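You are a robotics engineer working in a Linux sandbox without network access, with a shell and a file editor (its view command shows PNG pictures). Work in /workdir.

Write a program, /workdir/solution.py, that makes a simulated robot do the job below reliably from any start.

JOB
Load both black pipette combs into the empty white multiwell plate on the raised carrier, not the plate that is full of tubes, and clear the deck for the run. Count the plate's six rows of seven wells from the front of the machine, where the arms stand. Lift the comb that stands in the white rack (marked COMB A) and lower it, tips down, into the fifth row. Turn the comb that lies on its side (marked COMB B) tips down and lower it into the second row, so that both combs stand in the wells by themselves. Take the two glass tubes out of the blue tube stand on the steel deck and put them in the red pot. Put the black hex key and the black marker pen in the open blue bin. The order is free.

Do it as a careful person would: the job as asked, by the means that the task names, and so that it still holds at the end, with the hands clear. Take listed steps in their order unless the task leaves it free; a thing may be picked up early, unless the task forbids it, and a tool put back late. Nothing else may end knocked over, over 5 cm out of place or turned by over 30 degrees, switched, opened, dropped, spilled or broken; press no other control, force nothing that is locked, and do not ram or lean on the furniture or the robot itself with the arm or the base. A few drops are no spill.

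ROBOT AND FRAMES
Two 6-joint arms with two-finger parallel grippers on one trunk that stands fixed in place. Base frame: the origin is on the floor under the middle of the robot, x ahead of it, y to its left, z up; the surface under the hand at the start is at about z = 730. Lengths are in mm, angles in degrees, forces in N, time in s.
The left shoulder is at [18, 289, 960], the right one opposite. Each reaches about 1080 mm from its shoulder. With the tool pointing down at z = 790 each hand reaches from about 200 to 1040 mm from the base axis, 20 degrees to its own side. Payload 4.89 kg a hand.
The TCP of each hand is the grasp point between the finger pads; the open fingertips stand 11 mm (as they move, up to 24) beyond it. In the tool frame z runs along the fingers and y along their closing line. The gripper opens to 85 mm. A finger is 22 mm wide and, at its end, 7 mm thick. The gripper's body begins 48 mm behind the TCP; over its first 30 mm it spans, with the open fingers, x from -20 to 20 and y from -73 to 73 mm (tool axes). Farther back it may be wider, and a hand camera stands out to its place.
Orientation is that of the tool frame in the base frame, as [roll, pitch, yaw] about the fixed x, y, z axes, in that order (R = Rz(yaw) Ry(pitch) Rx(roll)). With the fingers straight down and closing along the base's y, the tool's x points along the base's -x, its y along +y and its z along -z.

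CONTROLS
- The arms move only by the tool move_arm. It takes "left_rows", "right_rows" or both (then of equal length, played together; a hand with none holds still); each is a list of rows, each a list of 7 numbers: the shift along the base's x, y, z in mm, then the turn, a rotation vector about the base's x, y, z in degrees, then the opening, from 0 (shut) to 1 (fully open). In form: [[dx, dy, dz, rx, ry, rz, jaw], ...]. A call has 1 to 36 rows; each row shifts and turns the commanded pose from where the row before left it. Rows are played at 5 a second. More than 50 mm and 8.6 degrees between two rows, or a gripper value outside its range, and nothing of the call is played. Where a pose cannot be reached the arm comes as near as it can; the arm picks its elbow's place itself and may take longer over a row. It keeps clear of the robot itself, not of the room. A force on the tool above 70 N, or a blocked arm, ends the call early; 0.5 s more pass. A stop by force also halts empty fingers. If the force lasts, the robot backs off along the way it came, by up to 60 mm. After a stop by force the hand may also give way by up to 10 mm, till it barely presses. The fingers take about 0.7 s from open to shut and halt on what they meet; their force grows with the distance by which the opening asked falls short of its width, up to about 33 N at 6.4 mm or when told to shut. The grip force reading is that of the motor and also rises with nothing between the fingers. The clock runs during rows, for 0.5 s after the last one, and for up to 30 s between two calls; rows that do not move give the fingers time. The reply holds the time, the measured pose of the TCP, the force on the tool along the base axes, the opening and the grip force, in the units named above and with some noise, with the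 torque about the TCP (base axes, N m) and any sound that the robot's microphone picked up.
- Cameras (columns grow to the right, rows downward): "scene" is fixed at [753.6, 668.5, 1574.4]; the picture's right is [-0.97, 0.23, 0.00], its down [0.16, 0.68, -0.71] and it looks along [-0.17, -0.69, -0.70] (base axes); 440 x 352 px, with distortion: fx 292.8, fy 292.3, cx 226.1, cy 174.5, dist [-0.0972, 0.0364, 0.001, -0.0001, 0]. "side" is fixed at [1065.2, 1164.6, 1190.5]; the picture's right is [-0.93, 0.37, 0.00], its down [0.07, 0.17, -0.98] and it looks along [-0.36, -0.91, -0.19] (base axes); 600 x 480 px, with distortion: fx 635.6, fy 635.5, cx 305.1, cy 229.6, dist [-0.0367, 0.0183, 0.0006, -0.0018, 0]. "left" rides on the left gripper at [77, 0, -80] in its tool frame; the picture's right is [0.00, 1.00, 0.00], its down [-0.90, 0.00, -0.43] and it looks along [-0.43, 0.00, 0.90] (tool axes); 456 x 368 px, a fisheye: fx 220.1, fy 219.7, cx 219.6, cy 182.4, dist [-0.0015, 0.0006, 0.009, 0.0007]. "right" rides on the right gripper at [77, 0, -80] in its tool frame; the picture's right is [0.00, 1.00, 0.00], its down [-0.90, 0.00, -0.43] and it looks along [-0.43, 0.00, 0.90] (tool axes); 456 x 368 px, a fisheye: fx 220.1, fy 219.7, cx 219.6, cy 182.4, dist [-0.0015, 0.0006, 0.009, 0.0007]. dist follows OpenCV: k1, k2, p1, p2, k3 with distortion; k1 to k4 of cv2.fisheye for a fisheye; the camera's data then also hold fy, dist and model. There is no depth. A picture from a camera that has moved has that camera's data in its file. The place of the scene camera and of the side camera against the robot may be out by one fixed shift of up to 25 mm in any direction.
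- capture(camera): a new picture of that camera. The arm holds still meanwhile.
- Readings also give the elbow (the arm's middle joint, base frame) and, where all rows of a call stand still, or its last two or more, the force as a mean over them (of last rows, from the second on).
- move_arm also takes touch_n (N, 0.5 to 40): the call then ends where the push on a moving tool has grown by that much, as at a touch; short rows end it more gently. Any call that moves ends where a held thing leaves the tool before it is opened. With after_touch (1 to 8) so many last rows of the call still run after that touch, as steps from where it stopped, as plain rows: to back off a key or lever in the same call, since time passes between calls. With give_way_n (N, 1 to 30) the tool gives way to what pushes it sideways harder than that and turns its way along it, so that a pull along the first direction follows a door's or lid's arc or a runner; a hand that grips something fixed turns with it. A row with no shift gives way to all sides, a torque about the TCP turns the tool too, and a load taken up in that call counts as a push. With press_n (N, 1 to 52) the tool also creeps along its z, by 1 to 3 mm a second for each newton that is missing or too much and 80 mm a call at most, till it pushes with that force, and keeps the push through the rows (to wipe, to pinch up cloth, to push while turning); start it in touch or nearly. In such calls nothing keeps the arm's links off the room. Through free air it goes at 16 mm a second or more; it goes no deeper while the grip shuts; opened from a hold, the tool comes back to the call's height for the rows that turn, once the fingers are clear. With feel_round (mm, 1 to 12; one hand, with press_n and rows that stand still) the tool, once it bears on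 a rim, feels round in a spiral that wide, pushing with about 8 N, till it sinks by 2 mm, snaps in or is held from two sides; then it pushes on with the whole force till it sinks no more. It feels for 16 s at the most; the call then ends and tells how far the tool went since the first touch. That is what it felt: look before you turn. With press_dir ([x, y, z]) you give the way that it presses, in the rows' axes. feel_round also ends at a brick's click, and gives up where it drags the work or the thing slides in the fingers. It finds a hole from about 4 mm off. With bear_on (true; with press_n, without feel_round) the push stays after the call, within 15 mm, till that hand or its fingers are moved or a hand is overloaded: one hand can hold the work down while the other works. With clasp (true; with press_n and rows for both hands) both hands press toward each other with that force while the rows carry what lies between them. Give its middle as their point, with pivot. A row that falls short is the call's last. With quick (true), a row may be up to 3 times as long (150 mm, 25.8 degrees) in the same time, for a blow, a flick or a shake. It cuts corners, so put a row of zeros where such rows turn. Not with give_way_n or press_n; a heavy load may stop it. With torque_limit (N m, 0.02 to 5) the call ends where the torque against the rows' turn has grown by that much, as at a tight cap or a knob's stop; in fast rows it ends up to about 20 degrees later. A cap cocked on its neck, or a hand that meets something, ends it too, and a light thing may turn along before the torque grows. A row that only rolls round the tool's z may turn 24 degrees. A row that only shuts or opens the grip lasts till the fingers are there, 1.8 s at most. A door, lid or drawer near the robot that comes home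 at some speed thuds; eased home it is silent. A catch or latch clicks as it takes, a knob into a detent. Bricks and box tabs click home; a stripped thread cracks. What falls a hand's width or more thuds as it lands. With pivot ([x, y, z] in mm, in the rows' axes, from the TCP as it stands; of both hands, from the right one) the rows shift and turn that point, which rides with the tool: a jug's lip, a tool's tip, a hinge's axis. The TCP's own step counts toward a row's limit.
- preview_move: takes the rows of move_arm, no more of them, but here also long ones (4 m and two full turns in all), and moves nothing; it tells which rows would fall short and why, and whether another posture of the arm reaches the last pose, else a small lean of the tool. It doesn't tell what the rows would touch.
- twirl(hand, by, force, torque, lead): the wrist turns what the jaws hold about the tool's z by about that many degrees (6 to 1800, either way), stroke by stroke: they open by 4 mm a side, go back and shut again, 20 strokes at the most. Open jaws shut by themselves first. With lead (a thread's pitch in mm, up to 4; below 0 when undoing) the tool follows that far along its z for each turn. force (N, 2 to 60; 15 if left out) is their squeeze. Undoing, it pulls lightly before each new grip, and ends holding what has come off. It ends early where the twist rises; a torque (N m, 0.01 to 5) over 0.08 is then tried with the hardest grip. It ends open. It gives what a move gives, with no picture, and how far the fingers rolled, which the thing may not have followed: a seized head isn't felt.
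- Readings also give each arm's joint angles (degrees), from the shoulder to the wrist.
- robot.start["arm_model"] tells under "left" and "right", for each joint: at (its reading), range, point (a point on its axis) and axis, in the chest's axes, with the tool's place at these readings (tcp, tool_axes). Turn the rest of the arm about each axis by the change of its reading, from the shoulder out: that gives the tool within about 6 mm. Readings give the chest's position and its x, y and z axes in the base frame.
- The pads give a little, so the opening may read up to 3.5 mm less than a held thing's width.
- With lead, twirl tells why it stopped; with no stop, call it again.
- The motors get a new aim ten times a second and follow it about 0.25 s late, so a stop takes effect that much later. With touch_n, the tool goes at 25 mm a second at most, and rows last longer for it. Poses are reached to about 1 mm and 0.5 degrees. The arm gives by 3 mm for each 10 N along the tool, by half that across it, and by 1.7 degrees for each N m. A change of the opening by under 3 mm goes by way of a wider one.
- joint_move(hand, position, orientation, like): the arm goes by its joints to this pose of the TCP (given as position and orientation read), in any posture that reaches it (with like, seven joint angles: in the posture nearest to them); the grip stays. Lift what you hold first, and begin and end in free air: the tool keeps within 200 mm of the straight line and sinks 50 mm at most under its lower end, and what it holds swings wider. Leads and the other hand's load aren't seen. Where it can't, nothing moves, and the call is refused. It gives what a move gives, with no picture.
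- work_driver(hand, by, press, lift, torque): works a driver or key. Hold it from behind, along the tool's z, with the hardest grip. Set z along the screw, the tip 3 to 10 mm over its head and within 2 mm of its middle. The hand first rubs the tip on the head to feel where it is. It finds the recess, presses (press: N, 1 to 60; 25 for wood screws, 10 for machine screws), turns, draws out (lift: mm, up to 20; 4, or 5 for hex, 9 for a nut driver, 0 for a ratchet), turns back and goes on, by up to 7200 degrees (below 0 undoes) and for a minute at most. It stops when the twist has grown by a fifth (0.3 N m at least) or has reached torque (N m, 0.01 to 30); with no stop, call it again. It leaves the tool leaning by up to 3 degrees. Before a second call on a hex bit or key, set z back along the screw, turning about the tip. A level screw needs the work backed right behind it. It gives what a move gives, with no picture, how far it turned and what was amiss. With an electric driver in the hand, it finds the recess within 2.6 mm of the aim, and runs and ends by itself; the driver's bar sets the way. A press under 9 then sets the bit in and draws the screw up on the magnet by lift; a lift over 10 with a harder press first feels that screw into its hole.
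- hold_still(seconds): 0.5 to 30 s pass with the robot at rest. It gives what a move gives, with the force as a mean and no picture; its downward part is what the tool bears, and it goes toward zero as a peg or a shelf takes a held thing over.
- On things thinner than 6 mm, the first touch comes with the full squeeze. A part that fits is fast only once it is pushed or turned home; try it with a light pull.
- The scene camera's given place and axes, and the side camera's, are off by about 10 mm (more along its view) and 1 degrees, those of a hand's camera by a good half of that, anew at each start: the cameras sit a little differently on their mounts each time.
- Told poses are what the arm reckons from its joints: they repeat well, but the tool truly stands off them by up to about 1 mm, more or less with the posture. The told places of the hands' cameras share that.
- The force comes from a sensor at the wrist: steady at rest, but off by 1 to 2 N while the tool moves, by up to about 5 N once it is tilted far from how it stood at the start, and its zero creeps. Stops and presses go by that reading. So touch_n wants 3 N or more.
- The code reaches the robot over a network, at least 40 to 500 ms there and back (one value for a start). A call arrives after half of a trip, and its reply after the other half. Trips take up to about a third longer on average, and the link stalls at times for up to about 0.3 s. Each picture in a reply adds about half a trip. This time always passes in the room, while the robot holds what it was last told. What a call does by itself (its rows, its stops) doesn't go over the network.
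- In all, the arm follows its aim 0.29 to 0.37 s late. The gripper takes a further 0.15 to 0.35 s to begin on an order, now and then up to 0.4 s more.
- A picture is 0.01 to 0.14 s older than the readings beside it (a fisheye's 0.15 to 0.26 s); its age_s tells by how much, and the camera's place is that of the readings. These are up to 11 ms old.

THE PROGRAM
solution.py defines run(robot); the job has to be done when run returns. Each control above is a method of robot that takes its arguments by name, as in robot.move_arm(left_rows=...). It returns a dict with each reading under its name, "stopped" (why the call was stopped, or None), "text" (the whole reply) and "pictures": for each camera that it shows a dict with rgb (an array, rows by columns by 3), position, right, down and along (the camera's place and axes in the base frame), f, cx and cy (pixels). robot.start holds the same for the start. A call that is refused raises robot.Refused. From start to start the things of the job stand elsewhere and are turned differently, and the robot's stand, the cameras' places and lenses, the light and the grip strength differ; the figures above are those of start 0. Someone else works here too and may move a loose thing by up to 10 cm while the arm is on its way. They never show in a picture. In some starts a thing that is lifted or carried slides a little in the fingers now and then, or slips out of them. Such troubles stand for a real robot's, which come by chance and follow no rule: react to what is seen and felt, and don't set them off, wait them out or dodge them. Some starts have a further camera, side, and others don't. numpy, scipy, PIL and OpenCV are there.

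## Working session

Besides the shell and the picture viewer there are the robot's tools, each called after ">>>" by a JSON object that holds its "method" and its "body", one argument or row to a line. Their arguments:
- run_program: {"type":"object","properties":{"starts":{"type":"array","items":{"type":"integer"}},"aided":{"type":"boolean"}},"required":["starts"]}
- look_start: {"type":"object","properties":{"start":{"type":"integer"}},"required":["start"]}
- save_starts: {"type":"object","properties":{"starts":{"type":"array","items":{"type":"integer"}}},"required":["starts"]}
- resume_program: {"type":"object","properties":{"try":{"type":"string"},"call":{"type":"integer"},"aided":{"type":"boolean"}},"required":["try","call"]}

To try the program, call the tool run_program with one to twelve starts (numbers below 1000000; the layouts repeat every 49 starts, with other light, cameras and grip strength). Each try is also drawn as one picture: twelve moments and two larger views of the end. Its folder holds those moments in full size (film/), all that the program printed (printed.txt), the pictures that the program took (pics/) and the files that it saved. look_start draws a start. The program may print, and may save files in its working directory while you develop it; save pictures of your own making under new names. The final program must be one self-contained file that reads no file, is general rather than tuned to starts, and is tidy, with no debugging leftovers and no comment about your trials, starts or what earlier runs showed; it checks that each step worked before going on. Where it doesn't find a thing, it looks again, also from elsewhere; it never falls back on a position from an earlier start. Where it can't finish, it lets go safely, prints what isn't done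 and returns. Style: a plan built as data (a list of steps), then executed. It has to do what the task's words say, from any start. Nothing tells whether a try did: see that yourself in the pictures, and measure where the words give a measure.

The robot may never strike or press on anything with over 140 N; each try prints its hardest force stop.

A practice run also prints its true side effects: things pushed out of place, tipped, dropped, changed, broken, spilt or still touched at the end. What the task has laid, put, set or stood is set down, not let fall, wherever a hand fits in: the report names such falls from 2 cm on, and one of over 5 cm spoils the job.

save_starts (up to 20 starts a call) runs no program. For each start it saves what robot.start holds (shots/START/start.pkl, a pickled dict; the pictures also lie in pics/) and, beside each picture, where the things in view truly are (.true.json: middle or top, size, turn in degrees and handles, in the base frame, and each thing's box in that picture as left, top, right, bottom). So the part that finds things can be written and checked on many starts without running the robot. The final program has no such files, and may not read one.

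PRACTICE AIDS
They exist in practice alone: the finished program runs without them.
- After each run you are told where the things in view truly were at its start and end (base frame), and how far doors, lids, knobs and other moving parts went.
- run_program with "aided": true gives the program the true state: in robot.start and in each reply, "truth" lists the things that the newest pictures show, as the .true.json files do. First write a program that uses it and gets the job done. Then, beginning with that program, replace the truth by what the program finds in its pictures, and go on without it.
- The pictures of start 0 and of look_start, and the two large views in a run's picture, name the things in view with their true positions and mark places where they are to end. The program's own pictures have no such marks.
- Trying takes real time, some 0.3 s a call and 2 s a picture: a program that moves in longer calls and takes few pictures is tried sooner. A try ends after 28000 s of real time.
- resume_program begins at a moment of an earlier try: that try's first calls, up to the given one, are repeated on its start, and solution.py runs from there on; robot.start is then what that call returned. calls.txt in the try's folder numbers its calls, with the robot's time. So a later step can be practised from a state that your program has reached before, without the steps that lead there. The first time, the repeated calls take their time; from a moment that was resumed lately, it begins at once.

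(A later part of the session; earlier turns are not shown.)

```bash
cd /workdir && cat src/p0_head.py src/p1_arm.py
```

```text
"""Load two pipette combs into the empty multiwell plate and clear the deck.

Lengths are in mm, angles in degrees, poses are 4x4 matrices in the base frame.
Everything is found with the two hand cameras, which first calibrate themselves
on the wells of the plate and on the holes of the comb rack.
"""
import itertools

import cv2
import numpy as np
from scipy.optimize import least_squares
from scipy.spatial.transform import Rotation

DECK = 730.0
X, Y, Z = np.eye(3)


class Failed(Exception):
    """A step did not work out; it may be tried again."""


class Lost(Failed):
    """A thing has been searched for everywhere in vain."""


# ---------------------------------------------------------------- geometry

def shift(*xyz):
    pose = np.eye(4)
    pose[:3, 3] = np.hstack(xyz)
    return pose


def turn(axis, degrees=1.0):
    pose = np.eye(4)
    pose[:3, :3] = cv2.Rodrigues(np.radians(degrees) * np.asarray(axis, float))[0]
    return pose


def placed(x, y, z, yaw):
    return shift(x, y, z) @ turn(Z, yaw)


def inverse(pose):
    return np.linalg.inv(pose)


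def apply(pose, points):
    return np.asarray(points, float) @ pose[:3, :3].T + pose[:3, 3]


def apply_each(poses, points):
    return np.asarray(points, float) @ poses[:, :3, :3].transpose(0, 2, 1) + poses[:, None, :3, 3]


def unit(vectors):
    return vectors / np.maximum(np.linalg.norm(vectors, axis=-1, keepdims=True), 1e-9)


def bearing(vector):
    return float(np.degrees(np.arctan2(vector[1], vector[0])))


def angle_between(a, b):
    return float(np.degrees(np.arccos(np.clip(unit(a) @ unit(b), -1, 1))))


def tilt(pose):
    return angle_between(pose[:3, 2], Z)


def lifted(pose, height):
    return shift(0, 0, height) @ pose


def backed(pose, distance):
    return pose @ shift(0, 0, -distance)


def turned(pose, point, axis, degrees):
    """A pose after a turn about an axis through a point."""
    return shift(point) @ turn(axis, degrees) @ shift(-np.asarray(point)) @ pose


def change(a, b):
    """The shift and the rotation vector, in base axes, that lead from pose a to pose b."""
    rotation = Rotation.from_matrix(b[:3, :3] @ a[:3, :3].T)
    return np.r_[b[:3, 3] - a[:3, 3], rotation.as_rotvec(degrees=True)]


def apart(a, b):
    """Distance and angle between two poses."""
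    step = change(a, b)
    return np.linalg.norm(step[:3]), np.linalg.norm(step[3:])


def blend(a, b, part):
    step = change(a, b) * part
    pose = turn(step[3:]) @ a
    pose[:3, 3] = a[:3, 3] + step[:3]
    return pose


def pointing(heading=0.0, lean=0.0, spin=0.0):
    """Tool orientation: fingers down, leaning toward a heading, spun about themselves."""
    return turn(Z, heading) @ turn(Y, -lean) @ turn(Z, spin) @ turn(Y, 180)


def box_points(low, high, spacing):
    """Points on the faces of a box."""
    axes = [np.linspace(a, b, int(np.ceil(abs(b - a) / spacing)) + 1) for a, b in zip(low, high)]
    points = np.stack(np.meshgrid(*axes), -1).reshape(-1, 3)
    return points[(np.isclose(points, low) | np.isclose(points, high)).any(1)]


class Obstacle:
    """A box with rounded upright corners; with a wall thickness it is an open vessel."""

    def __init__(self, pose, low, high, corner=0.0, wall=None):
        low, high = np.array(low, float), np.array(high, float)
        self.into = inverse(pose @ shift((low + high) / 2))
        self.half, self.corner, self.wall = (high - low) / 2, corner, wall

    def distance(self, points):
        out = np.abs(apply(self.into, points)) - self.half
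        flat = self._join(out[:, 0] + self.corner, out[:, 1] + self.corner) - self.corner
        if self.wall:
            flat = np.abs(flat + self.wall / 2) - self.wall / 2
        return self._join(flat, out[:, 2])

    @staticmethod
    def _join(a, b):
        return np.hypot(np.maximum(a, 0), np.maximum(b, 0)) + np.minimum(np.maximum(a, b), 0)

    def hides(self, eye, points):
        """Which points lie behind or inside the box."""
        start, half = apply(self.into, eye), self.half - 0.2 * self.corner * (X + Y)
        run = apply(self.into, points) - start + 1e-9
        near, far = (-half - start) / run, (half - start) / run
        return np.minimum(near, far).max(1).clip(0) < np.maximum(near, far).min(1).clip(max=1)

# ---------------------------------------------------------------- the arms

OPEN = 85.0
LENS = np.array([77.0, 0.0, -80.0])
HAND_BALLS = np.array([[0, 0, -88, 38], [0, 0, -125, 46], [-46, 0, -99, 32],
                       [60, 0, -112, 15], [88, 0, -98, 27]], float)


def fingertip(gap):
    """How far the fingertips stand beyond the TCP at an opening."""
    return 24.0 - 13.0 * (gap / OPEN) ** 2.3


def hand_boxes(gap):
    """Pads, finger links and knuckles as (low, high) boxes in the tool frame."""
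    tip, half = fingertip(gap), gap / 2
    boxes = [((-20, -61 - 0.28 * half, -95), (20, 61 + 0.28 * half, -58)),
             ((-20, -50 - 0.54 * half, -58), (20, 50 + 0.54 * half, tip - 59))]
    for side in (-1, 1):
        boxes.append(((-11, side * half, tip - 38), (11, side * (half + 8), tip)))
        boxes.append(((-18, side * (half - 2), tip - 59), (18, side * (half + 32), tip - 38)))
    return boxes


def viewpoint(target, distance, orientation, down=14.0, aside=0.0):
    """The tool pose that shows a point at these angles from the tool's axis, clear of the fingers."""
    sight = unit(np.array([-np.tan(np.radians(down)), np.tan(np.radians(aside)), 1]))
    return shift(target) @ orientation @ shift(-LENS - distance * sight)


class Chain:
    """Kinematics of one arm."""

    def __init__(self, start, side):
        model = start["arm_model"][side]
        self.used = [i for i, axis in enumerate(model["axis"]) if np.any(axis)]
        chest = shift(start["chest position"])
        self.points = apply(chest, np.array(model["point"])[self.used])
        self.axes = unit(np.array(model["axis"])[self.used])
        self.rest = np.array(model["at"])[self.used]
        self.low, self.high = np.array(model["range"])[self.used].T + np.array([[6.0], [-6.0]])
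        self.low[2], self.low[4], self.high[4] = 15.0, 25.0, 155.0          # clear of the singular postures
        self.tool = chest @ shift(model["tcp"])
        self.tool[:3, :3] = Rotation.from_matrix(np.array(model["tool_axes"]).T).as_matrix()
        self.base = self.points[0]

    def forward(self, joints):
        """Tool pose, and a point and the axis of each joint."""
        pose, points, axes = np.eye(4), [], []
        for point, axis, angle in zip(self.points, self.axes, joints - self.rest):
            points.append(pose[:3, :3] @ point + pose[:3, 3])
            axes.append(pose[:3, :3] @ axis)
            step = turn(axis, angle)
            step[:3, 3] = point - step[:3, :3] @ point
            pose = pose @ step
        return pose @ self.tool, np.array(points), np.array(axes)

    def solve(self, goal, near=None):
        """Joint angles for a pose with the elbow up, or None; with near, those next to it."""
        joints, stalls, least = np.array(self.rest if near is None else near, float), 0, np.inf
        while stalls < 4:
            pose, points, axes = self.forward(joints)
            error = change(pose, goal) * np.r_[1, 1, 1, 3.5, 3.5, 3.5]
            miss = np.linalg.norm(error)
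            stalls, least = stalls + (miss > 0.98 * least), min(least, miss)
            if miss < 0.2:
                if near is None:
                    joints[5] = (joints[5] + 180) % 360 - 180
                return joints if self.low[5] < joints[5] < self.high[5] else None
            jacobian = np.r_[np.radians(np.cross(axes, pose[:3, 3] - points).T), 3.5 * axes.T]
            step = np.linalg.solve(jacobian.T @ jacobian + 0.005 * np.eye(6), jacobian.T @ error)
            joints += step * min(1.0, 25 / np.abs(step[:5]).max())
            joints[:5] = np.clip(joints[:5], self.low[:5], self.high[:5])
        return None

    def links(self, joints):
        """The tool pose, and balls (x, y, z, radius) that amply cover the arm up to the gripper."""
        pose, (_, shoulder, elbow, wrist1, wrist2, flange), _ = self.forward(joints)
        across, along = unit(wrist2 - wrist1), pose[:3, 2]
        wrist3 = flange - 100 * along
        rods = [(shoulder, elbow + 130 * across, 62, 6), (elbow, wrist1, 50, 9),
                (wrist1 - 25 * across, wrist2, 50, 5),
                (wrist2 + 0.25 * (wrist2 - wrist3), wrist3, 50, 4),
                (wrist3 - 25 * along, flange - 20 * along, 48, 4)]
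        return pose, np.vstack([np.c_[np.linspace(a, b, n), np.full(n, r + 8)] for a, b, r, n in rods])


class Held:
    """A thing in the fingers: its pose in the tool frame, and its poses as it left its place."""

    def __init__(self, name, pose, width, way):
        self.name, self.pose, self.width, self.way = name, pose, width, way
        self.free_at = 0.0                  # the tool's height at which it is free of where it is being put

    @property
    def points(self):
        return apply(self.pose, THINGS[self.name].points)


class Arm:
    """One arm with its gripper and camera. Free moves are checked against the known obstacles."""

    def __init__(self, cell, side):
        self.cell, self.side = cell, side
        self.chain = Chain(cell.reading, side)
        self.mount = np.zeros(6)            # where the camera sits, against its given place
        self.opening = OPEN                 # the opening last asked for
        self.held = None
        self._hands = {}

    def read(self, name):
        return np.array(self.cell.reading[f"{self.side}_{name}"], float)

    @property
    def pose(self):
        pose = shift(self.read("position"))
        pose[:3, :3] = Rotation.from_euler("xyz", self.read("orientation"), degrees=True).as_matrix()
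        return pose

    @property
    def joints(self):
        return self.read("joint angles")[self.chain.used]

    @property
    def gap(self):
        return float(self.read("finger_gap"))

    def heading(self, point):
        return bearing(np.asarray(point) - self.chain.base)

    def farther(self, pose, distance):
        """A pose as much farther from the arm's base."""
        return shift(distance * unit((pose[:3, 3] - self.chain.base) * (X + Y))) @ pose

    # -- planning

    def hand(self, gap):
        gap = round(gap)
        if gap not in self._hands:
            points = np.vstack([box_points(low, high, 11) for low, high in hand_boxes(gap)])
            self._hands[gap] = np.r_[np.c_[points, np.zeros(len(points))], HAND_BALLS]
        return self._hands[gap]

    def clearance(self, joints, gap=None, load=None, ignore=()):
        """Least distance of arm, hand and load from the obstacles and from the other arm.

        To ignore the deck or the carrier lets only the fingers and the load touch it.
        """
        pose, links = self.chain.links(joints)
        hand = self.hand(self.gap if gap is None else gap)
        load = self.held.points if load is None and self.held else load
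        if load is not None:
            hand = np.r_[hand, np.c_[load, np.zeros(len(load))]]
        balls = np.r_[links, np.c_[apply(pose, hand[:, :3]), hand[:, 3]]]
        nearest = min(self.cell.distance(balls, ignore),
                      self.cell.distance(balls[balls[:, 3] > 0], set(self.cell.obstacles) - {"deck", "carrier"}))
        other = self.cell.other(self)
        there, theirs = other.chain.links(other.joints)
        theirs = np.r_[theirs, [np.r_[apply(there, [10, 0, -60]), 100]]]
        ours = np.r_[links, [np.r_[apply(pose, [10, 0, -60]), 100]]]
        between = np.linalg.norm(ours[:, None, :3] - theirs[:, :3], axis=2) - ours[:, 3:] - theirs[:, 3]
        return min(nearest, between.min() - 20)

    def trace(self, poses, near=None):
        """Joint angles along straight lines through the poses, or None if one is out of reach."""
        path = [self.chain.solve(poses[0], near)]
        for a, b in zip(poses, poses[1:]):
            distance, angle = apart(a, b)
            count = int(max(distance / 25, angle / 8)) + 1
            for k in range(1, count + 1):
                if path[-1] is None:
                    return None
                path.append(self.chain.solve(blend(a, b, k / count), path[-1]))
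        return None if path[-1] is None else path

    def room(self, poses, **options):
        """The least clearance along straight lines through the poses; -inf if out of reach."""
        path = self.trace(poses)
        return -np.inf if path is None else min(self.clearance(q, **options) for q in path)

    def _route(self, goal):
        """Postures to pass through, each leg straight in the joints and clear of all obstacles."""
        start = self.joints
        ends = [self.clearance(start), self.clearance(goal)]

        def free(a, b, margin):
            count = int(np.abs((b - a) * [1, 1, 0.7, 0.4, 0.4, 0.2]).max() / 1.5) + 2
            for part in np.linspace(0, 1, count):
                joints = a + (b - a) * part
                need = min([margin] + [end - 2 + 1.5 * np.abs(joints - q).max()
                                       for end, q in zip(ends, (start, goal))])
                if self.clearance(joints) < need:
                    return False
            return True

        def raised(joints, height, pull):
            pose = self.chain.forward(joints)[0]
            inward = unit((self.chain.base - pose[:3, 3]) * [1, 1, 0])
            for more in (0, 50, 100, 170, 250):
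                above = self.chain.solve(shift((pull + more) * inward + height * Z) @ pose, joints)
                if above is not None:
                    return above
            return joints

        detours = ((70, 0), (30, 70), (150, 0), (120, 120), (250, 30), (250, 160), (350, 60))
        outs, ins = ([joints] + [raised(joints, *detour) for detour in detours] for joints in (start, goal))
        for margin in (20, 8, 2):
            firsts = [k for k, stop in enumerate(outs) if free(start, stop, margin)]
            lasts = [k for k, stop in enumerate(ins) if free(stop, goal, margin)]
            for first, last in sorted(itertools.product(firsts, lasts), key=sum):
                if free(outs[first], ins[last], margin):
                    return [outs[first]] * (first > 0) + [ins[last]] * (last > 0) + [goal]
        raise Failed(f"no free way for the {self.side} arm")

    # -- moving

    def _play(self, poses, settle=0, **options):
        """Play poses as rows. True if a touch that was asked for ended the move."""
        steps = [change(a, b) for a, b in zip([self.pose] + poses, poses)] + [np.zeros(6)] * settle
        rows = [[float(value) for value in step] + [self.opening / OPEN] for step in steps]
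        for first in range(0, len(rows), 36):
            self.cell.reading = self.cell.robot.move_arm(
                **{f"{self.side}_rows": rows[first:first + 36]}, **options)
            stopped = self.cell.reading["stopped"]
            if self.held and ("left the tool" in (stopped or "") or not self.grips(self.held.width)):
                held, self.held = self.held, None
                self.cell.lose(held.name, self.pose @ held.pose)
                raise Failed(f"the {held.name} slipped out of the fingers")
            if stopped and "as much as was asked" in stopped:
                return True
            if stopped:
                raise Failed(stopped)
        return False

    @staticmethod
    def _eased(curve, speed):
        """Poses along curve(0..1), at most speed mm a row, with a soft start and end."""
        marks = [curve(part) for part in np.linspace(0, 1, 9)]
        distance, angle = np.max([apart(a, b) for a, b in zip(marks, marks[1:])], axis=0) * 8
        count = int(max(distance / speed, angle / min(7.5, speed / 4))) + 3
        pace = np.minimum(np.minimum(np.arange(count), np.arange(count)[::-1]) + 0.5, 2.0)
        return [curve(part) for part in np.cumsum(pace) / pace.sum()]

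    def follow(self, curve, speed, settle=0, **options):
        touched = self._play(self._eased(curve, speed), settle, **options)
        if not touched and apart(self.pose, curve(1.0))[0] > 8:
            raise Failed(f"the {self.side} arm fell short")
        return touched

    def line(self, goal, speed=25.0, settle=0):
        start = self.pose
        self.follow(lambda part: blend(start, goal, part), speed, settle)

    def trim(self, goal):
        """Take out what is left between the tool and a pose close by."""
        for _ in range(2):
            distance, angle = apart(self.pose, goal)
            if distance < 1.1 and angle < 0.4:
                break
            self._play([blend(self.pose, goal, 0.5), goal], settle=2)

    def feel(self, goal, force=4.0, speed=4.0):
        """Go straight toward a pose until something is touched; True if it was."""
        start = self.pose
        distance, angle = apart(start, goal)
        count = int(max(distance / speed, angle / 2)) + 1
        return self._play([blend(start, goal, k / count) for k in range(1, count + 1)], touch_n=force)

    def travel(self, goal, settle=2):
        joints = self.chain.solve(goal)
        if joints is None:
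            raise Failed(f"out of reach of the {self.side} arm")
        speed = 28.0 if self.held else 42.0
        route = self._route(joints)
        for count, stop in enumerate(route, 1):
            start, last = self.joints, count == len(route)
            end = goal if last else self.chain.forward(stop)[0]
            self.follow(lambda part: end if part > 0.9999 else
                        self.chain.forward(start + (stop - start) * part)[0],
                        speed, settle * last)

    def stay(self):
        self._play([], settle=3)

    def grip(self, opening):
        self.opening = float(np.clip(opening, 0, OPEN))
        self.stay()

    def grips(self, width):
        """Whether the fingers are halted by a thing of about this width."""
        return max(width - 4.5, self.opening + 1.2) < self.gap < width + 4.0

    def press(self, depth):
        """Bear down on what is being touched, through the give of the arm."""
        self._play([lifted(self.pose, -depth / 2), lifted(self.pose, -depth)], settle=2)

    def look(self):
        picture = self.cell.robot.capture(camera=self.side)["pictures"][self.side]
        return View(picture, self.mount, self.pose, self.gap)

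    def look_from(self, poses):
        """A picture from the first of these poses that can be reached, or None."""
        for pose in poses:
            joints = self.chain.solve(pose)
            if joints is not None and self.clearance(joints) > 25:
                self.travel(pose)
                return self.look()
        return None
```

```bash
cd /workdir && for d in runs/03[6-9]_* runs/04*; do echo "$d $(tail -1 $d/calls.txt | cut -c1-60) pics=$(ls $d/pics 2>/dev/null | grep -c png)"; done; nproc; sed -n 1,30p dev/spy.py
```

```text
runs/036_start218 202 435.5 s move_arm pics=6
runs/036_start219 200 384.2 s move_arm pics=6
runs/037_start219 133 335.4 s capture pics=21
runs/037_start222 135 356.1 s capture pics=21
runs/038_start219 93 199.4 s move_arm pics=11
runs/038_start222 93 196.3 s move_arm pics=11
runs/039_start225 200 605.3 s move_arm pics=61
runs/039_start226 250 714.1 s move_arm pics=71
runs/039_start227 194 552.9 s move_arm pics=60
runs/039_start228 191 532.7 s move_arm pics=60
runs/039_start229 193 555.8 s move_arm pics=60
runs/039_start230 200 589.4 s move_arm pics=60
runs/039_start231 208 568.9 s move_arm pics=62
runs/039_start232 257 777.5 s move_arm pics=73
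runs/039_start233 233 670.6 s move_arm pics=66
runs/039_start234 202 607.4 s move_arm pics=61
runs/040_start235 184 576.5 s move_arm pics=64
runs/040_start236 192 647.8 s move_arm pics=60
runs/040_start237 216 580.8 s move_arm pics=63
runs/040_start238 214 601.8 s move_arm pics=63
runs/040_start239 208 607.2 s move_arm pics=64
runs/040_start240 215 650.0 s move_arm pics=64
runs/041_start206 220 605.0 s move_arm pics=63
runs/041_start210 202 581.7 s move_arm pics=61
runs/041_start235 546 3441.7 s move_arm pics=191
runs/041_start241 192 532.8 s move_arm pics=60
runs/041_start242 205 602.1 s move_arm pics=62
runs/041_start243 196 606.5 s move_arm pics=60
runs/041_start244 210 588.9 s move_arm pics=61
2


# ======================= development logging =======================
import pickle, time as _time, traceback as _tb, inspect as _insp
LOG, TRACE = [], []
def _where():
    skip = ('_where', 'capture', 'move_arm', '_play', 'follow', '<lambda>', '<listcomp>', '<genexpr>', 'run', '_run', 'spied', 'look', 'look_from')
    f, names = _insp.currentframe(), []
    while f is not None and f.f_code.co_name != '_run' and len(names) < 12:
        if f.f_code.co_name == 'run': break
        if f.f_code.co_name not in skip: names.append(f.f_code.co_name)
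        f = f.f_back
    return '/'.join(names[::-1])
def _r(v, n=1): return np.round(np.array(v, float), n).tolist()
def _p(pose): return f"{_r(pose[:3,3])} yaw{bearing(pose[:3,0]):.1f} z{_r(pose[:3,2],3)}"
class Spy:
    def __init__(s, robot):
        s.r, s.start, s.last, s.Refused, s.n, s.truth, s.cell = robot, robot.start, robot.start, robot.Refused, 0, robot.start.get('truth'), None
    def move_arm(s, **k):
        side = 'left' if 'left_rows' in k else 'right'
        s.n += 1
        s.last = o = s.r.move_arm(**k)
        TRACE.append(f"{s.n} t{o['time']:.0f} {side[0]} {_where()} n{len(k[side+'_rows'])} -> {_r(o[side+'_position'])} F{_r(o[side+'_contact_force'])} T{_r(o[side+'_wrist_torque'],2)} gap{o[side+'_finger_gap']} g{o[side+'_grasp_force']}" + (f" STOP {o['stopped'][:70]}" if o['stopped'] else '') + ''.join(f" {key}={o[key]}" for key in o if 'sound' in key or 'hear' in key) + ''.join(' !!' + l[:130] for l in o['text'].splitlines() if 'out of reach' in l or 'short' in l))
        return o
    def hold_still(s, **k):
        s.n += 1
        s.last = o = s.r.hold_still(**k)
        TRACE.append(f"{s.n} t{o['time']:.0f} hold {_where()} L{_r(o['left_contact_force'])} R{_r(o['right_contact_force'])}")
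        return o
    def capture(s, camera):
```

```bash
cd /workdir && cat src/p4_things.py && cat dev/mock.py
```

```text
# ---------------------------------------------------------------- the things of the job

class Rest:
    """A way to lie on a level surface, and a point that then stands out in a layer of the picture."""

    def __init__(self, layer, mark, attitude=np.eye(4)):
        self.layer, self.mark, self.attitude = layer, mark, attitude


class Thing:
    """A kind of thing: its shape, the room it takes, how it can lie, and the least score of a true fit.

    After a turn by the period it looks the same.
    """

    def __init__(self, shape, bulk, rests, least, period=360):
        self.shape, self.bulk, self.rests, self.least, self.period = shape, bulk, rests, least, period
        self.middle = (shape.corners.min(0) + shape.corners.max(0)) / 2
        self.radius = np.linalg.norm(shape.corners - self.middle, axis=1).max()
        self.points = np.vstack([box_points(*box[:2], 14) for box in bulk])

    def lowest(self, pose):
        return apply(pose, self.shape.corners)[:, 2].min()

    def track(self, views, pose, reach=2.0, free=False):
        """(score, pose) of the best fit within some grains of a pose; on the same level unless free."""
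        spread = reach * self.shape.grain
        swing = np.degrees(spread / self.radius) if self.period else 0.0
        return self.shape.search(views, pose, [spread, spread, spread * free, swing * free, swing * free, swing],
                                 shift(apply(pose, self.middle)))

    def settle(self, views, score, pose):
        """Follow a fit out of its level for as long as it gets better."""
        for _ in range(4 * (pose is not None)):
            more, free = self.track(views, pose, 0.8, free=True)
            if more < score + 0.01:
                break
            score, pose = more, free
        return score, pose

    def guesses(self, view, rest, level, allowed):
        """Rough (agreement, pose) pairs: the best few for each patch of marks in a picture."""
        step, found = 1.3 * self.shape.grain, []
        lever = np.linalg.norm(self.shape.corners - rest.mark, axis=1).max()
        stride = 30 / np.ceil(30 / np.degrees(1.3 * step / lever))
        fan = sorted(np.arange(stride / 2 - 15, 15, stride), key=abs) if self.period else [0]
        mark = apply(rest.attitude, rest.mark)
        centred = shift(-mark[:2], level - min(self.lowest(rest.attitude), 0)) @ rest.attitude
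        spots = view.on_level(view.marks(rest.layer), apply(centred, rest.mark)[2])
        steep = unit(view.eye - spots)[:, 2] > 0.6
        spots = np.unique(np.round(spots[steep & allowed(spots) & view.shows(spots), :2] / step), axis=0)
        patches = np.floor(spots * step / 90)
        for patch in np.unique(patches, axis=0):
            here, best = spots[(patches == patch).all(1)] * step, []
            here = here[np.argsort(np.linalg.norm(here - here.mean(0), axis=1))]
            for yaw in range(0, self.period or 1, 30):
                trials = np.repeat([turn(Z, yaw + more) @ centred for more in fan], len(here), axis=0)
                trials[:, :2, 3] += np.tile(here, (len(fan), 1))
                value = self.shape.agreement([view], trials, 1.0)
                best.append((value.max(), trials[value.argmax()]))
            found += sorted(best, key=lambda guess: -guess[0])[:4]
        return found

    def spot(self, views, rest, level, allowed):
        """(score, pose) of the best fit anywhere in the pictures that is allowed."""
        def showing(pose):
            return [view for view in views if view.shows(apply(pose, [rest.mark]))[0]]

        guesses = [(value + self.shape.agreement(showing(pose), pose[None], 1.0)[0], pose)
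                   for view in views for value, pose in self.guesses(view, rest, level, allowed)
                   if showing(pose) and allowed(apply(pose, self.points)).mean() > 0.7]
        tried = []
        for _, pose in sorted(guesses, key=lambda guess: -guess[0]):
            if len(tried) < 8 and all(np.any(np.greater(apart(pose, other), (self.shape.grain, 10)))
                                      for other in tried):
                tried.append(pose)
        return best_fit(self.track(showing(pose), pose, 1.2) for pose in tried)


def pipette(y=0.0):
    """The parts of one glass tube that stands on its white tip."""
    return [rod(0, y, 4, 3.4, 17.1, PLAIN, crease=0), rod(0, y, 7.3, 25.6, 90.3, GLASS, opaque=False, crease=0),
            rod(0, y, 11.5, 90.3, 92, PLAIN, opaque=False, crease=0)]


def comb_shape():
    """Origin at the middle tip, x from the glass toward the back plate, z along the handle."""
    parts = [block((0, -100, 61), (25, 100, 89.9), BLACK, crease=0),
             block((9.6, -100, 52.5), (25, 100, 62), BLACK, crease=0),
             block((11.5, -100, 87), (25, 100, 100.3), BLACK, crease=0),
             block((25, -100, 60.5), (30.2, 100, 100.3), PLAIN), block((11.5, -100, 100.3), (30.2, 100, 105.2), PLAIN),
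             block((5.1, -51.5, 105.2), (30.6, 51.5, 114), CREAM), block((2.7, -29, 114), (31, 29, 120.8), CREAM),
             block((-0.5, -100, 76.8), (0.5, 100, 81.2), WHITE, crease=0), rod(HANDLE_X, 0, 12.5, 120.8, 161, PLAIN)]
    for y in WELLS.holes[:7, 1]:
        parts += pipette(y) + [rod(0, y, 8.2, 76.8, 81.2, GLASS, crease=0)]
    return Shape(parts, 6.0)


def bin_shape():
    """Origin under the middle of the floor, x toward the low front."""
    blue = dict(look=[(BLUE, 1, 1.0)], crease=0)
    walls = [prism([(side * 66, 0), (side * 70, 0), (side * 75, 124.5), (side * 71, 124.5)], -114, 114,
                   pose=turn(unit(X + Y + Z), 120), **blue) for side in (-1, 1)]
    return Shape(walls + [block((-111, -69, 0), (111, 69, 5), **blue), block((111, -69, 0), (117, 69, 69), **blue),
                          block((-112, -72, 0), (-110, 72, 114), **blue),
                          block((-117, -74, 113), (-107, 74, 124.5), **blue)], 14.0)


HANDLE_X = 16.5
FLOOR = 5.0                                  # of the pot and the bin, above the deck
LYING = shift(0, 0, 9) @ turn(Y, 90)

COMB = Thing(comb_shape(),
             [((-7, -92, 0), (7, 92, 52)), ((-12, -101, 52), (31, 101, 105)), ((3, -52, 105), (31, 52, 121)),
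              ((4, -12.5, 121), (29, 12.5, 161), 12.5)],
             [Rest(GREY, (14, 14, 58), turn(Y, 90)), Rest(DETAIL, (30, 0, 108), turn(Y, -86))], 0.33)
BIN = Thing(bin_shape(),
            [((-118, -76, 0), (118, -66.5, 65)), ((-118, -76, 65), (118, -69.5, 126)),
             ((-118, 66.5, 0), (118, 76, 65)), ((-118, 69.5, 65), (118, 76, 126)),
             ((-118, -76, 0), (-109, 76, 110)), ((-118, -76, 110), (-100, 76, 126)),
             ((108, -76, 0), (118, 76, 70))],
            [Rest(BLUE, (0, 0, 60))], 0.2)
POT = Thing(Shape([rod(0, 0, 38.7, 0, 86, [(RED, 1, 1.0)], taper=1.22, crease=0)], 10.0),
            [((-47, -47, 0), (47, 47, 86), 47, 5)], [Rest(RED, (0, 0, 60))], 0.3, period=0)
STAND = Thing(Shape([block((-20.3, -92.7, 15), (20.3, 92.7, 50.5), [(BLUE, 1, 1.0)])], 8.0),
              [((-21, -93, 0), (21, 93, 50)), ((-25, -97, 0), (25, 97, 9))], [Rest(BLUE, (0, 0, 50))], 0.3, period=180)
TUBE = Thing(Shape(pipette(), 3.0),
             [((-7.5, -7.5, 0), (7.5, 7.5, 88), 7.5), ((-11.5, -11.5, 88), (11.5, 11.5, 92), 11.5)],
             [], 0.2)
PEN = Thing(Shape([rod(0, 0, 9, 18, 67, BLACK, pose=LYING, crease=0.7),
                   rod(0, 0, 8.3, -60.5, 18, GLASS, pose=LYING, crease=0),
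                   rod(0, 0, 8.4, -67.5, -60.5, BLACK, pose=LYING, crease=0.7)], 6.0, slim=True,
                  tones=[[(x, 0, 9) for x in np.linspace(*span, 7)] for span in ((28, 60), (-50, 8))]),
            [((-68, -9, 0), (68, 9, 18))], [Rest(GREY, (42, 0, 9))], 0.4)
KEY = Thing(Shape([block((-47.5, -2.5, 1), (44, 2.5, 4), BLACK, crease=0),
                   block((42.5, 1, 1), (47.5, 33, 4), BLACK, crease=0)], 3.5, slim=True),
            [((-48, -3, 0), (48, 3, 5)), ((42, -3, 0), (48, 33, 5))],
            [Rest(GREY, (20, 0, 2.5), shift(0, 0, 2.5) @ turn(X, roll) @ shift(0, 0, -2.5)) for roll in (0, 180)], 0.4)

# How a lying tube shows in the relief: (brightness, from and to along it, from and to beside its axis)
TUBE_PATTERN = [(1.2, 2, 16, -1, 4), (-0.8, 17, 22, -1, 4), (0.45, 23, 95, -1, 2.5),
                (-0.55, 24, 90, 5.5, 8), (-1.3, 89, 94, 7, 12)]


def lying_tubes(views, middle, reach, pitch=1.25):
    """(likeness, pose) of what looks most like a tube on the deck near a point, the best first.

    Glass on steel has next to no edges, so the pictures are laid over each other on the deck
    and their fine detail is compared with the pattern of a tube.
    """
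    span = np.arange(-reach - 55, reach + 55, pitch)
    ground = np.stack(np.meshgrid(span + middle[0], span + middle[1], [DECK + 8]), -1)[:, :, 0]
    sheet, count = np.zeros((2, len(span), len(span)), np.float32)
    for view in views:
        shown = view.shows(ground.reshape(-1, 3)).reshape(sheet.shape) & (unit(view.eye - ground)[..., 2] > 0.6)
        shown = cv2.erode(shown.astype(np.uint8), np.ones((9, 9), np.uint8))
        sheet += np.tanh(pick(view.relief(), view.project(ground)) / 0.03) * shown
        count += shown
    sheet /= np.maximum(count, 1)
    power = sheet ** 2 + np.where(count > 0, 0.004, 0.1).astype(np.float32)
    xs, ys = np.meshgrid(*[np.arange(-48, 49) * pitch] * 2)
    found = []
    for yaw in range(0, 360, 3):
        local = (xs + 1j * ys) * np.exp(-1j * np.radians(yaw))
        along, beside = local.real + 46, np.abs(local.imag)
        pattern = sum(value * ((a < along) & (along < b) & (c < beside) & (beside < d))
                      for value, a, b, c, d in TUBE_PATTERN)
        window = ((-8 < along) & (along < 100) & (beside < 17)).astype(float)
        pattern = (cv2.GaussianBlur(pattern, (0, 0), 1.0) - cv2.GaussianBlur(pattern, (0, 0), 2.6)) * window
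        likeness = cv2.filter2D(sheet, -1, pattern / np.linalg.norm(pattern)) \
            / np.sqrt(cv2.filter2D(power, -1, window).clip(1e-3))
        likeness[np.hypot(*np.meshgrid(span, span)) > reach] = 0
        top = np.unravel_index(likeness.argmax(), likeness.shape)
        found.append((likeness[top], shift(ground[top]) @ turn(Z, yaw) @ turn(Y, 86) @ shift(0, 0, -46)))
    distinct = []
    for fit in sorted(found, key=lambda fit: -fit[0]):
        if all(np.linalg.norm(apply(fit[1] - pose, TUBE.middle)) > 40 for _, pose in distinct):
            distinct.append(fit)
    return distinct
from lib import *
import lib, json
exec(open('/workdir/dev/truth.py').read())
class Mock:
    class Refused(Exception): pass
    def __init__(s,st):
        s.start=st; s.r={k:v for k,v in st.items()}; s.ch={k:Chain(st,k) for k in('left','right')}; s.block={'left':0,'right':0}; s.t=0; s.n=0; s.pics=0
    def move_arm(s,left_rows=None,right_rows=None,**k):
        side='left' if left_rows else 'right'; rows=left_rows or right_rows; ch=s.ch[side]
        r=dict(s.r); q=np.array(r[side+'_joint angles'],float); P=toolpose(r,side)
        for row in rows:
            if np.linalg.norm(row[:3])>50 or np.linalg.norm(row[3:6])>8.6: raise s.Refused(str(row))
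            Q=turn(row[3:6])@P; Q[:3,3]=P[:3,3]+row[:3]; P=Q
            j=ch.solve(P,q[ch.used])
            if j is None: print('   MOCK unreachable',side,P[:3,3]); break
            q[ch.used]=j; s.t+=.2
        s.t+=.8; s.n+=1
        P=ch.forward(q[ch.used])[0]
        r[side+'_position']=P[:3,3]; r[side+'_orientation']=Rotation.from_matrix(P[:3,:3]).as_euler('xyz',degrees=True); r[side+'_joint angles']=q
        r[side+'_finger_gap']=max(rows[-1][6]*85,s.block[side]); r['stopped']=None; s.r=r; return r
def one(n,edit=None):
    st=pickle.load(open(f'shots/{n}/start.pkl','rb')); T={}
    for f in glob.glob(f'shots/{n}/pics/*.true.json'):
        d=json.load(open(f)); d=d if isinstance(d,list) else d.get('things',d)
        for t in d: T[(t['name'],tuple(t.get('centre',t.get('top'))))]=t
    W=true_poses(T.values())
    if 'plate' not in W or any(k not in W for k in('pot','bin','pen','key')): print(n,'incomplete',list(W)); return
    off=shift(W['plate'][:3,3]-[880.6,-183,991.4])
    W['rack']=off@placed(702,340,774,0); W['stand']=off@placed(650,-310,730,0)
    W['comb A']=off@shift(632.6,340,735.8)@turn(Y,5.3); W['comb B']=off@shift(915,91,751)@turn(Z,8)@turn(Y,90)@shift(-10,0,-80.5)
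    W['tubes']=[W['stand']@shift(0,0,11),W['stand']@shift(0,72,11)]
    if edit: edit(W)
    if os.environ.get('W'): print({k:(W[k][:2,3].round(),round(bearing(W[k][:3,0]))) for k in('pen','key','bin','pot','stand')})
    m=Mock(st); notes=[]
    class V: covers=[]
    def look(a): m.pics+=1; v=V(); v.eye=apply(a.pose,LENS); return v
    Arm.look=look
    Grid.find=lambda g,v:W['plate' if g is WELLS else 'rack']
    def cal(g,vs): notes.append(f'cal{len(vs)}'); return W['plate' if g is WELLS else 'rack'],np.zeros(6)
    Grid.calibrate=cal
    Cell.lying=lambda c,name,vs:(1,W[name]) if not(name.startswith('comb') and tilt(W[name])<45) else (0,None)
    Cell.in_rack=lambda c,name,v:(1,W[name]) if tilt(W[name])<45 else (0,None)
    Cell.across_rack=Cell.in_plate=lambda c,name,v:(0,None); Cell.on_top=lambda c,name,v,m:(0,None); Thing.settle=lambda t,v,s,p:(s,p)
    Cell.confirm=lambda c,name,v:c.accept(name,1,W[name])
    Cell.standing=lambda c,name,v,g:(1,W[name])
    lib.fit_tube=lambda c,v,g:max([(float(apart(g,t)[0]<9),t) for t in W['tubes']]+[(0,g)],key=lambda x:x[0])
    lib.lies_in_bin=lambda c,nm:c.look_at(c.use(c.right),apply(c.poses['bin'],(0,0,5)),280) is not None
    lib.find_lying_tube=lambda c,a:W['lying']
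    def omp(c,a):
        c.tubes_in_pot+=1; return c.look_at(a,apply(c.poses['pot'],(0,0,80)),190) is not None
    lib.one_more_in_pot=omp
    lib.measure_held_comb=lambda a:None
    def tk(c,a,name,w,sq):
        m.block[a.side]=w-.5
        notes.append(f"{a.side[0].upper()}{name}:lean{angle_between(a.pose[:3,2],-Z):.0f},room{a.clearance(a.joints,ignore=('deck',name)):.0f}")
        if name=='tube': W['tubes']=[t for t in W['tubes'] if apart(t,c.poses['tube'])[0]>5]
        TK(c,a,name,w,sq)
    def lg(c,a,sp,away):
        nm=a.held.name; W[nm]=a.pose@a.held.pose; m.block[a.side]=0
        notes.append(f">{a.clearance(a.joints,load=np.zeros((0,3)),ignore=('deck',)):.0f}")
        if nm=='tube': notes.append(f'h{W[nm][2,3]-735:.0f}t{tilt(W[nm]):.0f}')
        if nm.startswith('comb'): notes.append(str((apply(W[nm],COMB.middle)-off[:3,3])[:2].round())+(f'{bearing(W[nm][:3,2]):.0f}' if tilt(W[nm])>45 else f'f{bearing(W[nm][:3,0]):.0f}'))
        LG(c,a,sp,away)
    def feel(a,goal,force=4,speed=4):
        FE(a,lifted(goal,6) if force==3.5 else lifted(goal,8) if force==6 else lifted(goal,5) if force==4 else goal,force,speed); return force<7 or force==10
    Arm.feel=feel
    lib.take,lib.let_go=tk,lg
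    out=[]; lib.print=lambda *a:out.append(' '.join(map(str,a)))
    t=time.time()
    try: lib.run(m)
    except Failed as e: out.append('CRASH '+str(e))
    print(n,W['plate'][:2,3].round(),f'{m.t:.0f}s {m.n}c {m.pics}p cpu{time.time()-t:.0f}',' '.join(notes).replace('lean','').replace('room','').replace('cal8 cal8','').replace('Rtube:0,19 >7 ','T ').replace('comb ',''),list(dict.fromkeys(o for o in out if not o.startswith(('done','not done')) and o!='the job is done'))[:4],flush=True)
_att=lib.attempt
def _once(c,t,a,g):
    try: a(c,*g); return True
    except Failed as e: lib.print(t,e); return False
lib.attempt=_once
TK,LG,FE=lib.take,lib.let_go,Arm.feel
if __name__=='__main__':
    for n in sys.argv[1:]: one(int(n))
```

```bash
cd /workdir && grep -n '"key": Hold' -A2 tmp/solution_clean_v1.py tmp/src_c9/p6_job.py; grep -n "def pinch" -A22 tmp/solution_clean_v1.py tmp/src_c9/p6_job.py | cut -c1-170; cat dev/tr.sh; grep -n "slide_clear" runs/041_start235/trace.txt | cut -c1-210 | head -40;  grep -n "slide_clear" runs/041_start242/trace.txt | cut -c1-210 | head -20
```

```text
tmp/solution_clean_v1.py:1525:         "key": Hold([((x, 0, 0), X) for x in (14, 22, -15, -34)] + [((44.6, 22, 0), Y)], 5.5, 3.5,
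tmp/solution_clean_v1.py-1526-                     [(0, 0)], itertools.product(LEANS, [0]))}
tmp/solution_clean_v1.py-1527-
--
tmp/src_c9/p6_job.py:197:         "key": Hold([((x, 0, 0), X) for x in (14, 22, -15, -34)] + [((44.6, 22, 0), Y)], 5.5, 0.0,
tmp/src_c9/p6_job.py-198-                     [(0, 0)], itertools.product(LEANS, [0]))}
tmp/src_c9/p6_job.py-199-
tmp/solution_clean_v1.py:1571:def pinch(cell, arm, name, plan):
tmp/solution_clean_v1.py-1572-    """Shut the fingers on a flat thing while their tips bear on the deck; the pose at which they met it."""
tmp/solution_clean_v1.py-1573-    hold = HOLDS[name]
tmp/solution_clean_v1.py-1574-    grasp = approach(cell, arm, name, plan, hold.gap, lambda view: cell.confirm(name, view))
tmp/solution_clean_v1.py-1575-    close_in(arm, lifted(grasp, 6))
tmp/solution_clean_v1.py-1576-    arm.feel(lifted(grasp, -5), 4.0, 1.0)
tmp/solution_clean_v1.py-1577-    touch = arm.pose
tmp/solution_clean_v1.py-1578-    if touch[2, 3] > grasp[2, 3] + 3.5:
tmp/solution_clean_v1.py-1579-        raise Failed(f"the fingers came down on top of the {name}")
tmp/solution_clean_v1.py-1580-    arm.press(2.5)
tmp/solution_clean_v1.py-1581-    take(cell, arm, name, hold.width, hold.opening)
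tmp/solution_clean_v1.py-1582-    return touch
tmp/solution_clean_v1.py-1583-
tmp/solution_clean_v1.py-1584-
tmp/solution_clean_v1.py-1585-def seat_key(arm, touch):
tmp/solution_clean_v1.py-1586-    """The pads first hold the key by two edges; rocking them rolls it onto its flats, which hold well."""
tmp/solution_clean_v1.py-1587-    across_edges, curve = arm.gap, rocking(touch, arm.pose @ arm.held.pose)
tmp/solution_clean_v1.py-1588-    for _ in range(2):
tmp/solution_clean_v1.py-1589-        arm.follow(curve, 10, settle=2)
tmp/solution_clean_v1.py-1590-        arm.follow(lambda part: curve(1 - part), 10, settle=2)
tmp/solution_clean_v1.py-1591-        if arm.gap < across_edges - 0.4:
tmp/solution_clean_v1.py-1592-            break
tmp/solution_clean_v1.py-1593-
--
tmp/src_c9/p6_job.py:243:def pinch(cell, arm, name, plan):
tmp/src_c9/p6_job.py-244-    """Shut the fingers on a flat thing while their tips bear on the deck."""
tmp/src_c9/p6_job.py-245-    hold = HOLDS[name]
tmp/src_c9/p6_job.py-246-    grasp = approach(cell, arm, name, plan, hold.gap)
tmp/src_c9/p6_job.py-247-    close_in(arm, lifted(grasp, 6))
tmp/src_c9/p6_job.py-248-    arm.feel(lifted(grasp, -5), 4.0, 1.0)
tmp/src_c9/p6_job.py-249-    if arm.pose[2, 3] > grasp[2, 3] + 3.5:
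tmp/src_c9/p6_job.py-250-        raise Failed(f"the fingers came down on top of the {name}")
tmp/src_c9/p6_job.py-251-    arm.press(2.5)
tmp/src_c9/p6_job.py-252-    take(cell, arm, name, hold.width, hold.opening)
tmp/src_c9/p6_job.py-253-
tmp/src_c9/p6_job.py-254-
tmp/src_c9/p6_job.py-255-def seat_key(arm):
tmp/src_c9/p6_job.py-256-    """The pads first hold the key by two edges; rocking them rolls it onto its flats, which hold well."""
tmp/src_c9/p6_job.py-257-    across_edges = arm.gap
tmp/src_c9/p6_job.py-258-    arm.press(4.5)                          # or the fingertips would climb onto the key
tmp/src_c9/p6_job.py-259-    for _ in range(3):
tmp/src_c9/p6_job.py-260-        curve = rocking(arm.pose, arm.pose @ arm.held.pose)
tmp/src_c9/p6_job.py-261-        arm.follow(curve, 10, settle=2)
tmp/src_c9/p6_job.py-262-        arm.follow(lambda part: curve(1 - part), 10, settle=2)
tmp/src_c9/p6_job.py-263-        if arm.gap < across_edges - 0.55:
tmp/src_c9/p6_job.py-264-            break
tmp/src_c9/p6_job.py-265-    arm.press(-4.5)
#!/bin/bash
# tr.sh RUN FROM TO : trace between call numbers
awk -v a=$2 -v b=$3 '/^[0-9]+ /{n=$1} n>=a && n<=b' /workdir/runs/$1/trace.txt | sed 's/load_comb\///; s/stopped in row/row/; s/ cpu0\.0//; s/(right hand)//; s/(left hand)//; s/the force on the tool changed by as.*/touch/; s/z\[-\?0\.0, -\?0\.0, 1\.0\]//; s/, / /g' | cut -c1-${4:-190}
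165:93 t270 r attempt/stow/slide_clear/pinch/approach/arrive/travel n10 -> [557.9, -103.2, 855.4] F[-1.0, 0.2, 0.1] T[-0.03, -0.16, -0.01] gap14.3 g0.0
166:94 PIC35 right attempt/stow/slide_clear/pinch/approach/arrive
169:95 t272 r attempt/stow/slide_clear/pinch/close_in/line n5 -> [566.4, -104.2, 809.3] F[-1.0, 0.3, 0.2] T[-0.05, -0.16, -0.01] gap14.3 g0.0
170:96 t275 r attempt/stow/slide_clear/pinch/close_in/feel n10 -> [573.9, -105.5, 761.4] F[-0.5, 0.1, 0.0] T[-0.02, -0.1, -0.02] gap14.3 g0.1
171:97 t277 r attempt/stow/slide_clear/pinch/close_in/trim n4 -> [574.4, -105.6, 762.7] F[-0.4, 0.2, 0.7] T[-0.03, -0.06, -0.02] gap14.3 g0.1
172:98 t280 r attempt/stow/slide_clear/pinch/feel n12 -> [574.7, -104.7, 755.8] F[-0.4, -0.1, 0.8] T[0.02, -0.07, -0.02] gap14.3 g0.1 STOP stopped in row 10 (right hand): the force on the tool changed by as mu
173:99 t281 r attempt/stow/slide_clear/pinch/press n4 -> [574.7, -104.7, 755.7] F[-1.6, -0.5, 5.1] T[-0.02, -0.05, -0.02] gap14.3 g0.2
174:100 t284 r attempt/stow/slide_clear/pinch/take/grip/stay n3 -> [575.4, -105.0, 759.6] F[-1.2, -1.2, 14.0] T[0.02, 0.01, -0.02] gap0.0 g31.0
183:105 t295 r attempt/stow/slide_clear/pinch/approach/arrive/travel n10 -> [556.9, -102.7, 855.8] F[-0.5, 0.0, 0.2] T[0.01, -0.1, 0.0] gap14.8 g0.0
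184:106 PIC37 right attempt/stow/slide_clear/pinch/approach/arrive
187:107 t298 r attempt/stow/slide_clear/pinch/close_in/line n5 -> [565.2, -104.8, 808.7] F[-0.6, -0.3, 0.3] T[0.06, -0.09, 0.0] gap14.8 g0.1
188:108 t301 r attempt/stow/slide_clear/pinch/close_in/feel n10 -> [574.6, -104.8, 762.6] F[-0.8, -0.2, 0.3] T[0.02, -0.13, -0.01] gap14.8 g0.1
189:109 t303 r attempt/stow/slide_clear/pinch/feel n12 -> [574.4, -104.8, 755.7] F[-0.1, -0.1, 0.2] T[0.0, -0.07, 0.0] gap14.8 g0.1 STOP stopped in row 10 (right hand): the force on the tool changed by as mu
190:110 t305 r attempt/stow/slide_clear/pinch/press n4 -> [574.4, -104.7, 755.7] F[-1.3, -0.2, 4.9] T[-0.06, -0.02, -0.01] gap14.8 g0.4
191:111 t307 r attempt/stow/slide_clear/pinch/take/grip/stay n3 -> [575.4, -104.5, 759.8] F[-1.9, -1.5, 14.0] T[-0.05, -0.01, -0.02] gap0.0 g30.8
200:116 t319 r attempt/stow/slide_clear/pinch/approach/arrive/travel n10 -> [556.6, -101.6, 854.9] F[-0.5, -0.3, 0.5] T[0.04, -0.07, -0.02] gap14.8 g0.0
201:117 PIC39 right attempt/stow/slide_clear/pinch/approach/arrive
204:118 t321 r attempt/stow/slide_clear/pinch/close_in/line n5 -> [564.2, -103.5, 808.8] F[-0.6, 0.0, 0.5] T[0.0, -0.11, 0.0] gap14.8 g0.1
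205:119 t324 r attempt/stow/slide_clear/pinch/close_in/feel n10 -> [573.7, -104.7, 762.6] F[-0.8, -0.2, 0.4] T[0.01, -0.12, -0.02] gap14.8 g0.1
206:120 t326 r attempt/stow/slide_clear/pinch/feel n12 -> [572.7, -104.3, 755.7] F[-0.2, -0.2, 0.7] T[0.03, -0.07, -0.01] gap14.8 g0.3 STOP stopped in row 11 (right hand): the force on the tool changed by as mu
207:121 t328 r attempt/stow/slide_clear/pinch/press n4 -> [572.7, -104.3, 755.7] F[-1.4, -0.8, 5.1] T[0.04, -0.04, 0.03] gap14.8 g0.0
208:122 t330 r attempt/stow/slide_clear/pinch/take/grip/stay n3 -> [573.0, -104.0, 759.2] F[-3.3, -1.6, 14.6] T[-0.03, 0.03, -0.01] gap2.5 g34.3
210:123 t334 r attempt/stow/slide_clear/slide/carry n14 -> [527.5, -105.0, 759.9] F[3.7, -0.7, 13.9] T[0.05, -0.11, 0.02] gap0.0 g30.8
167:95 t286 r attempt/stow/slide_clear/pinch/approach/arrive/travel n9 -> [684.5, -195.8, 851.5] F[1.6, 0.9, 0.1] T[-0.13, 0.19, -0.04] gap14.4 g0.0
168:96 PIC35 right attempt/stow/slide_clear/pinch/approach/arrive
173:97 t290 r attempt/stow/slide_clear/pinch/approach/arrive/look_closely/look_at/travel n9 -> [651.6, -184.6, 919.8] F[1.0, -0.4, -1.1] T[0.07, 0.06, 0.04] gap14.4 g0.1
174:98 PIC36 right attempt/stow/slide_clear/pinch/approach/arrive/look_closely/look_at
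177:99 t294 r attempt/stow/slide_clear/pinch/approach/arrive/travel n9 -> [684.5, -195.5, 852.5] F[1.3, 1.0, 0.1] T[-0.16, 0.17, -0.05] gap14.1 g0.0
178:100 t296 r attempt/stow/slide_clear/pinch/close_in/line n5 -> [699.2, -198.1, 807.4] F[0.5, -0.1, 1.1] T[0.0, 0.09, 0.02] gap14.1 g0.1
179:101 t298 r attempt/stow/slide_clear/pinch/close_in/feel n10 -> [715.9, -199.9, 763.5] F[2.0, 1.0, 0.1] T[-0.14, 0.26, -0.05] gap14.1 g0.1
180:102 t301 r attempt/stow/slide_clear/pinch/feel n12 -> [715.0, -199.8, 756.4] F[0.8, -0.2, 1.0] T[0.01, 0.1, 0.0] gap14.1 g0.0 STOP stopped in row 11 (right hand): the force on the tool changed by as mu
181:103 t303 r attempt/stow/slide_clear/pinch/press n4 -> [714.9, -199.8, 756.3] F[0.0, -0.5, 3.8] T[0.0, 0.05, 0.01] gap14.1 g0.0
182:104 t305 r attempt/stow/slide_clear/pinch/take/grip/stay n3 -> [715.3, -199.5, 756.2] F[0.2, 2.2, 5.4] T[-0.02, 0.14, -0.02] gap6.1 g33.9
184:105 t308 r attempt/stow/slide_clear/slide/carry n14 -> [677.6, -117.7, 756.2] F[1.3, -3.0, 4.9] T[-0.1, 0.13, 0.03] gap6.1 g34.0
186:106 t311 r attempt/stow/slide_clear/slide/let_go/grip/stay n3 -> [677.2, -117.5, 756.3] F[1.0, 0.1, -0.1] T[-0.01, 0.13, 0.02] gap14.1 g0.0
187:107 t313 r attempt/stow/slide_clear/slide/let_go/line n8 -> [645.9, -130.2, 858.5] F[1.0, 0.2, -0.9] T[-0.01, 0.09, 0.01] gap14.1 g0.0
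```

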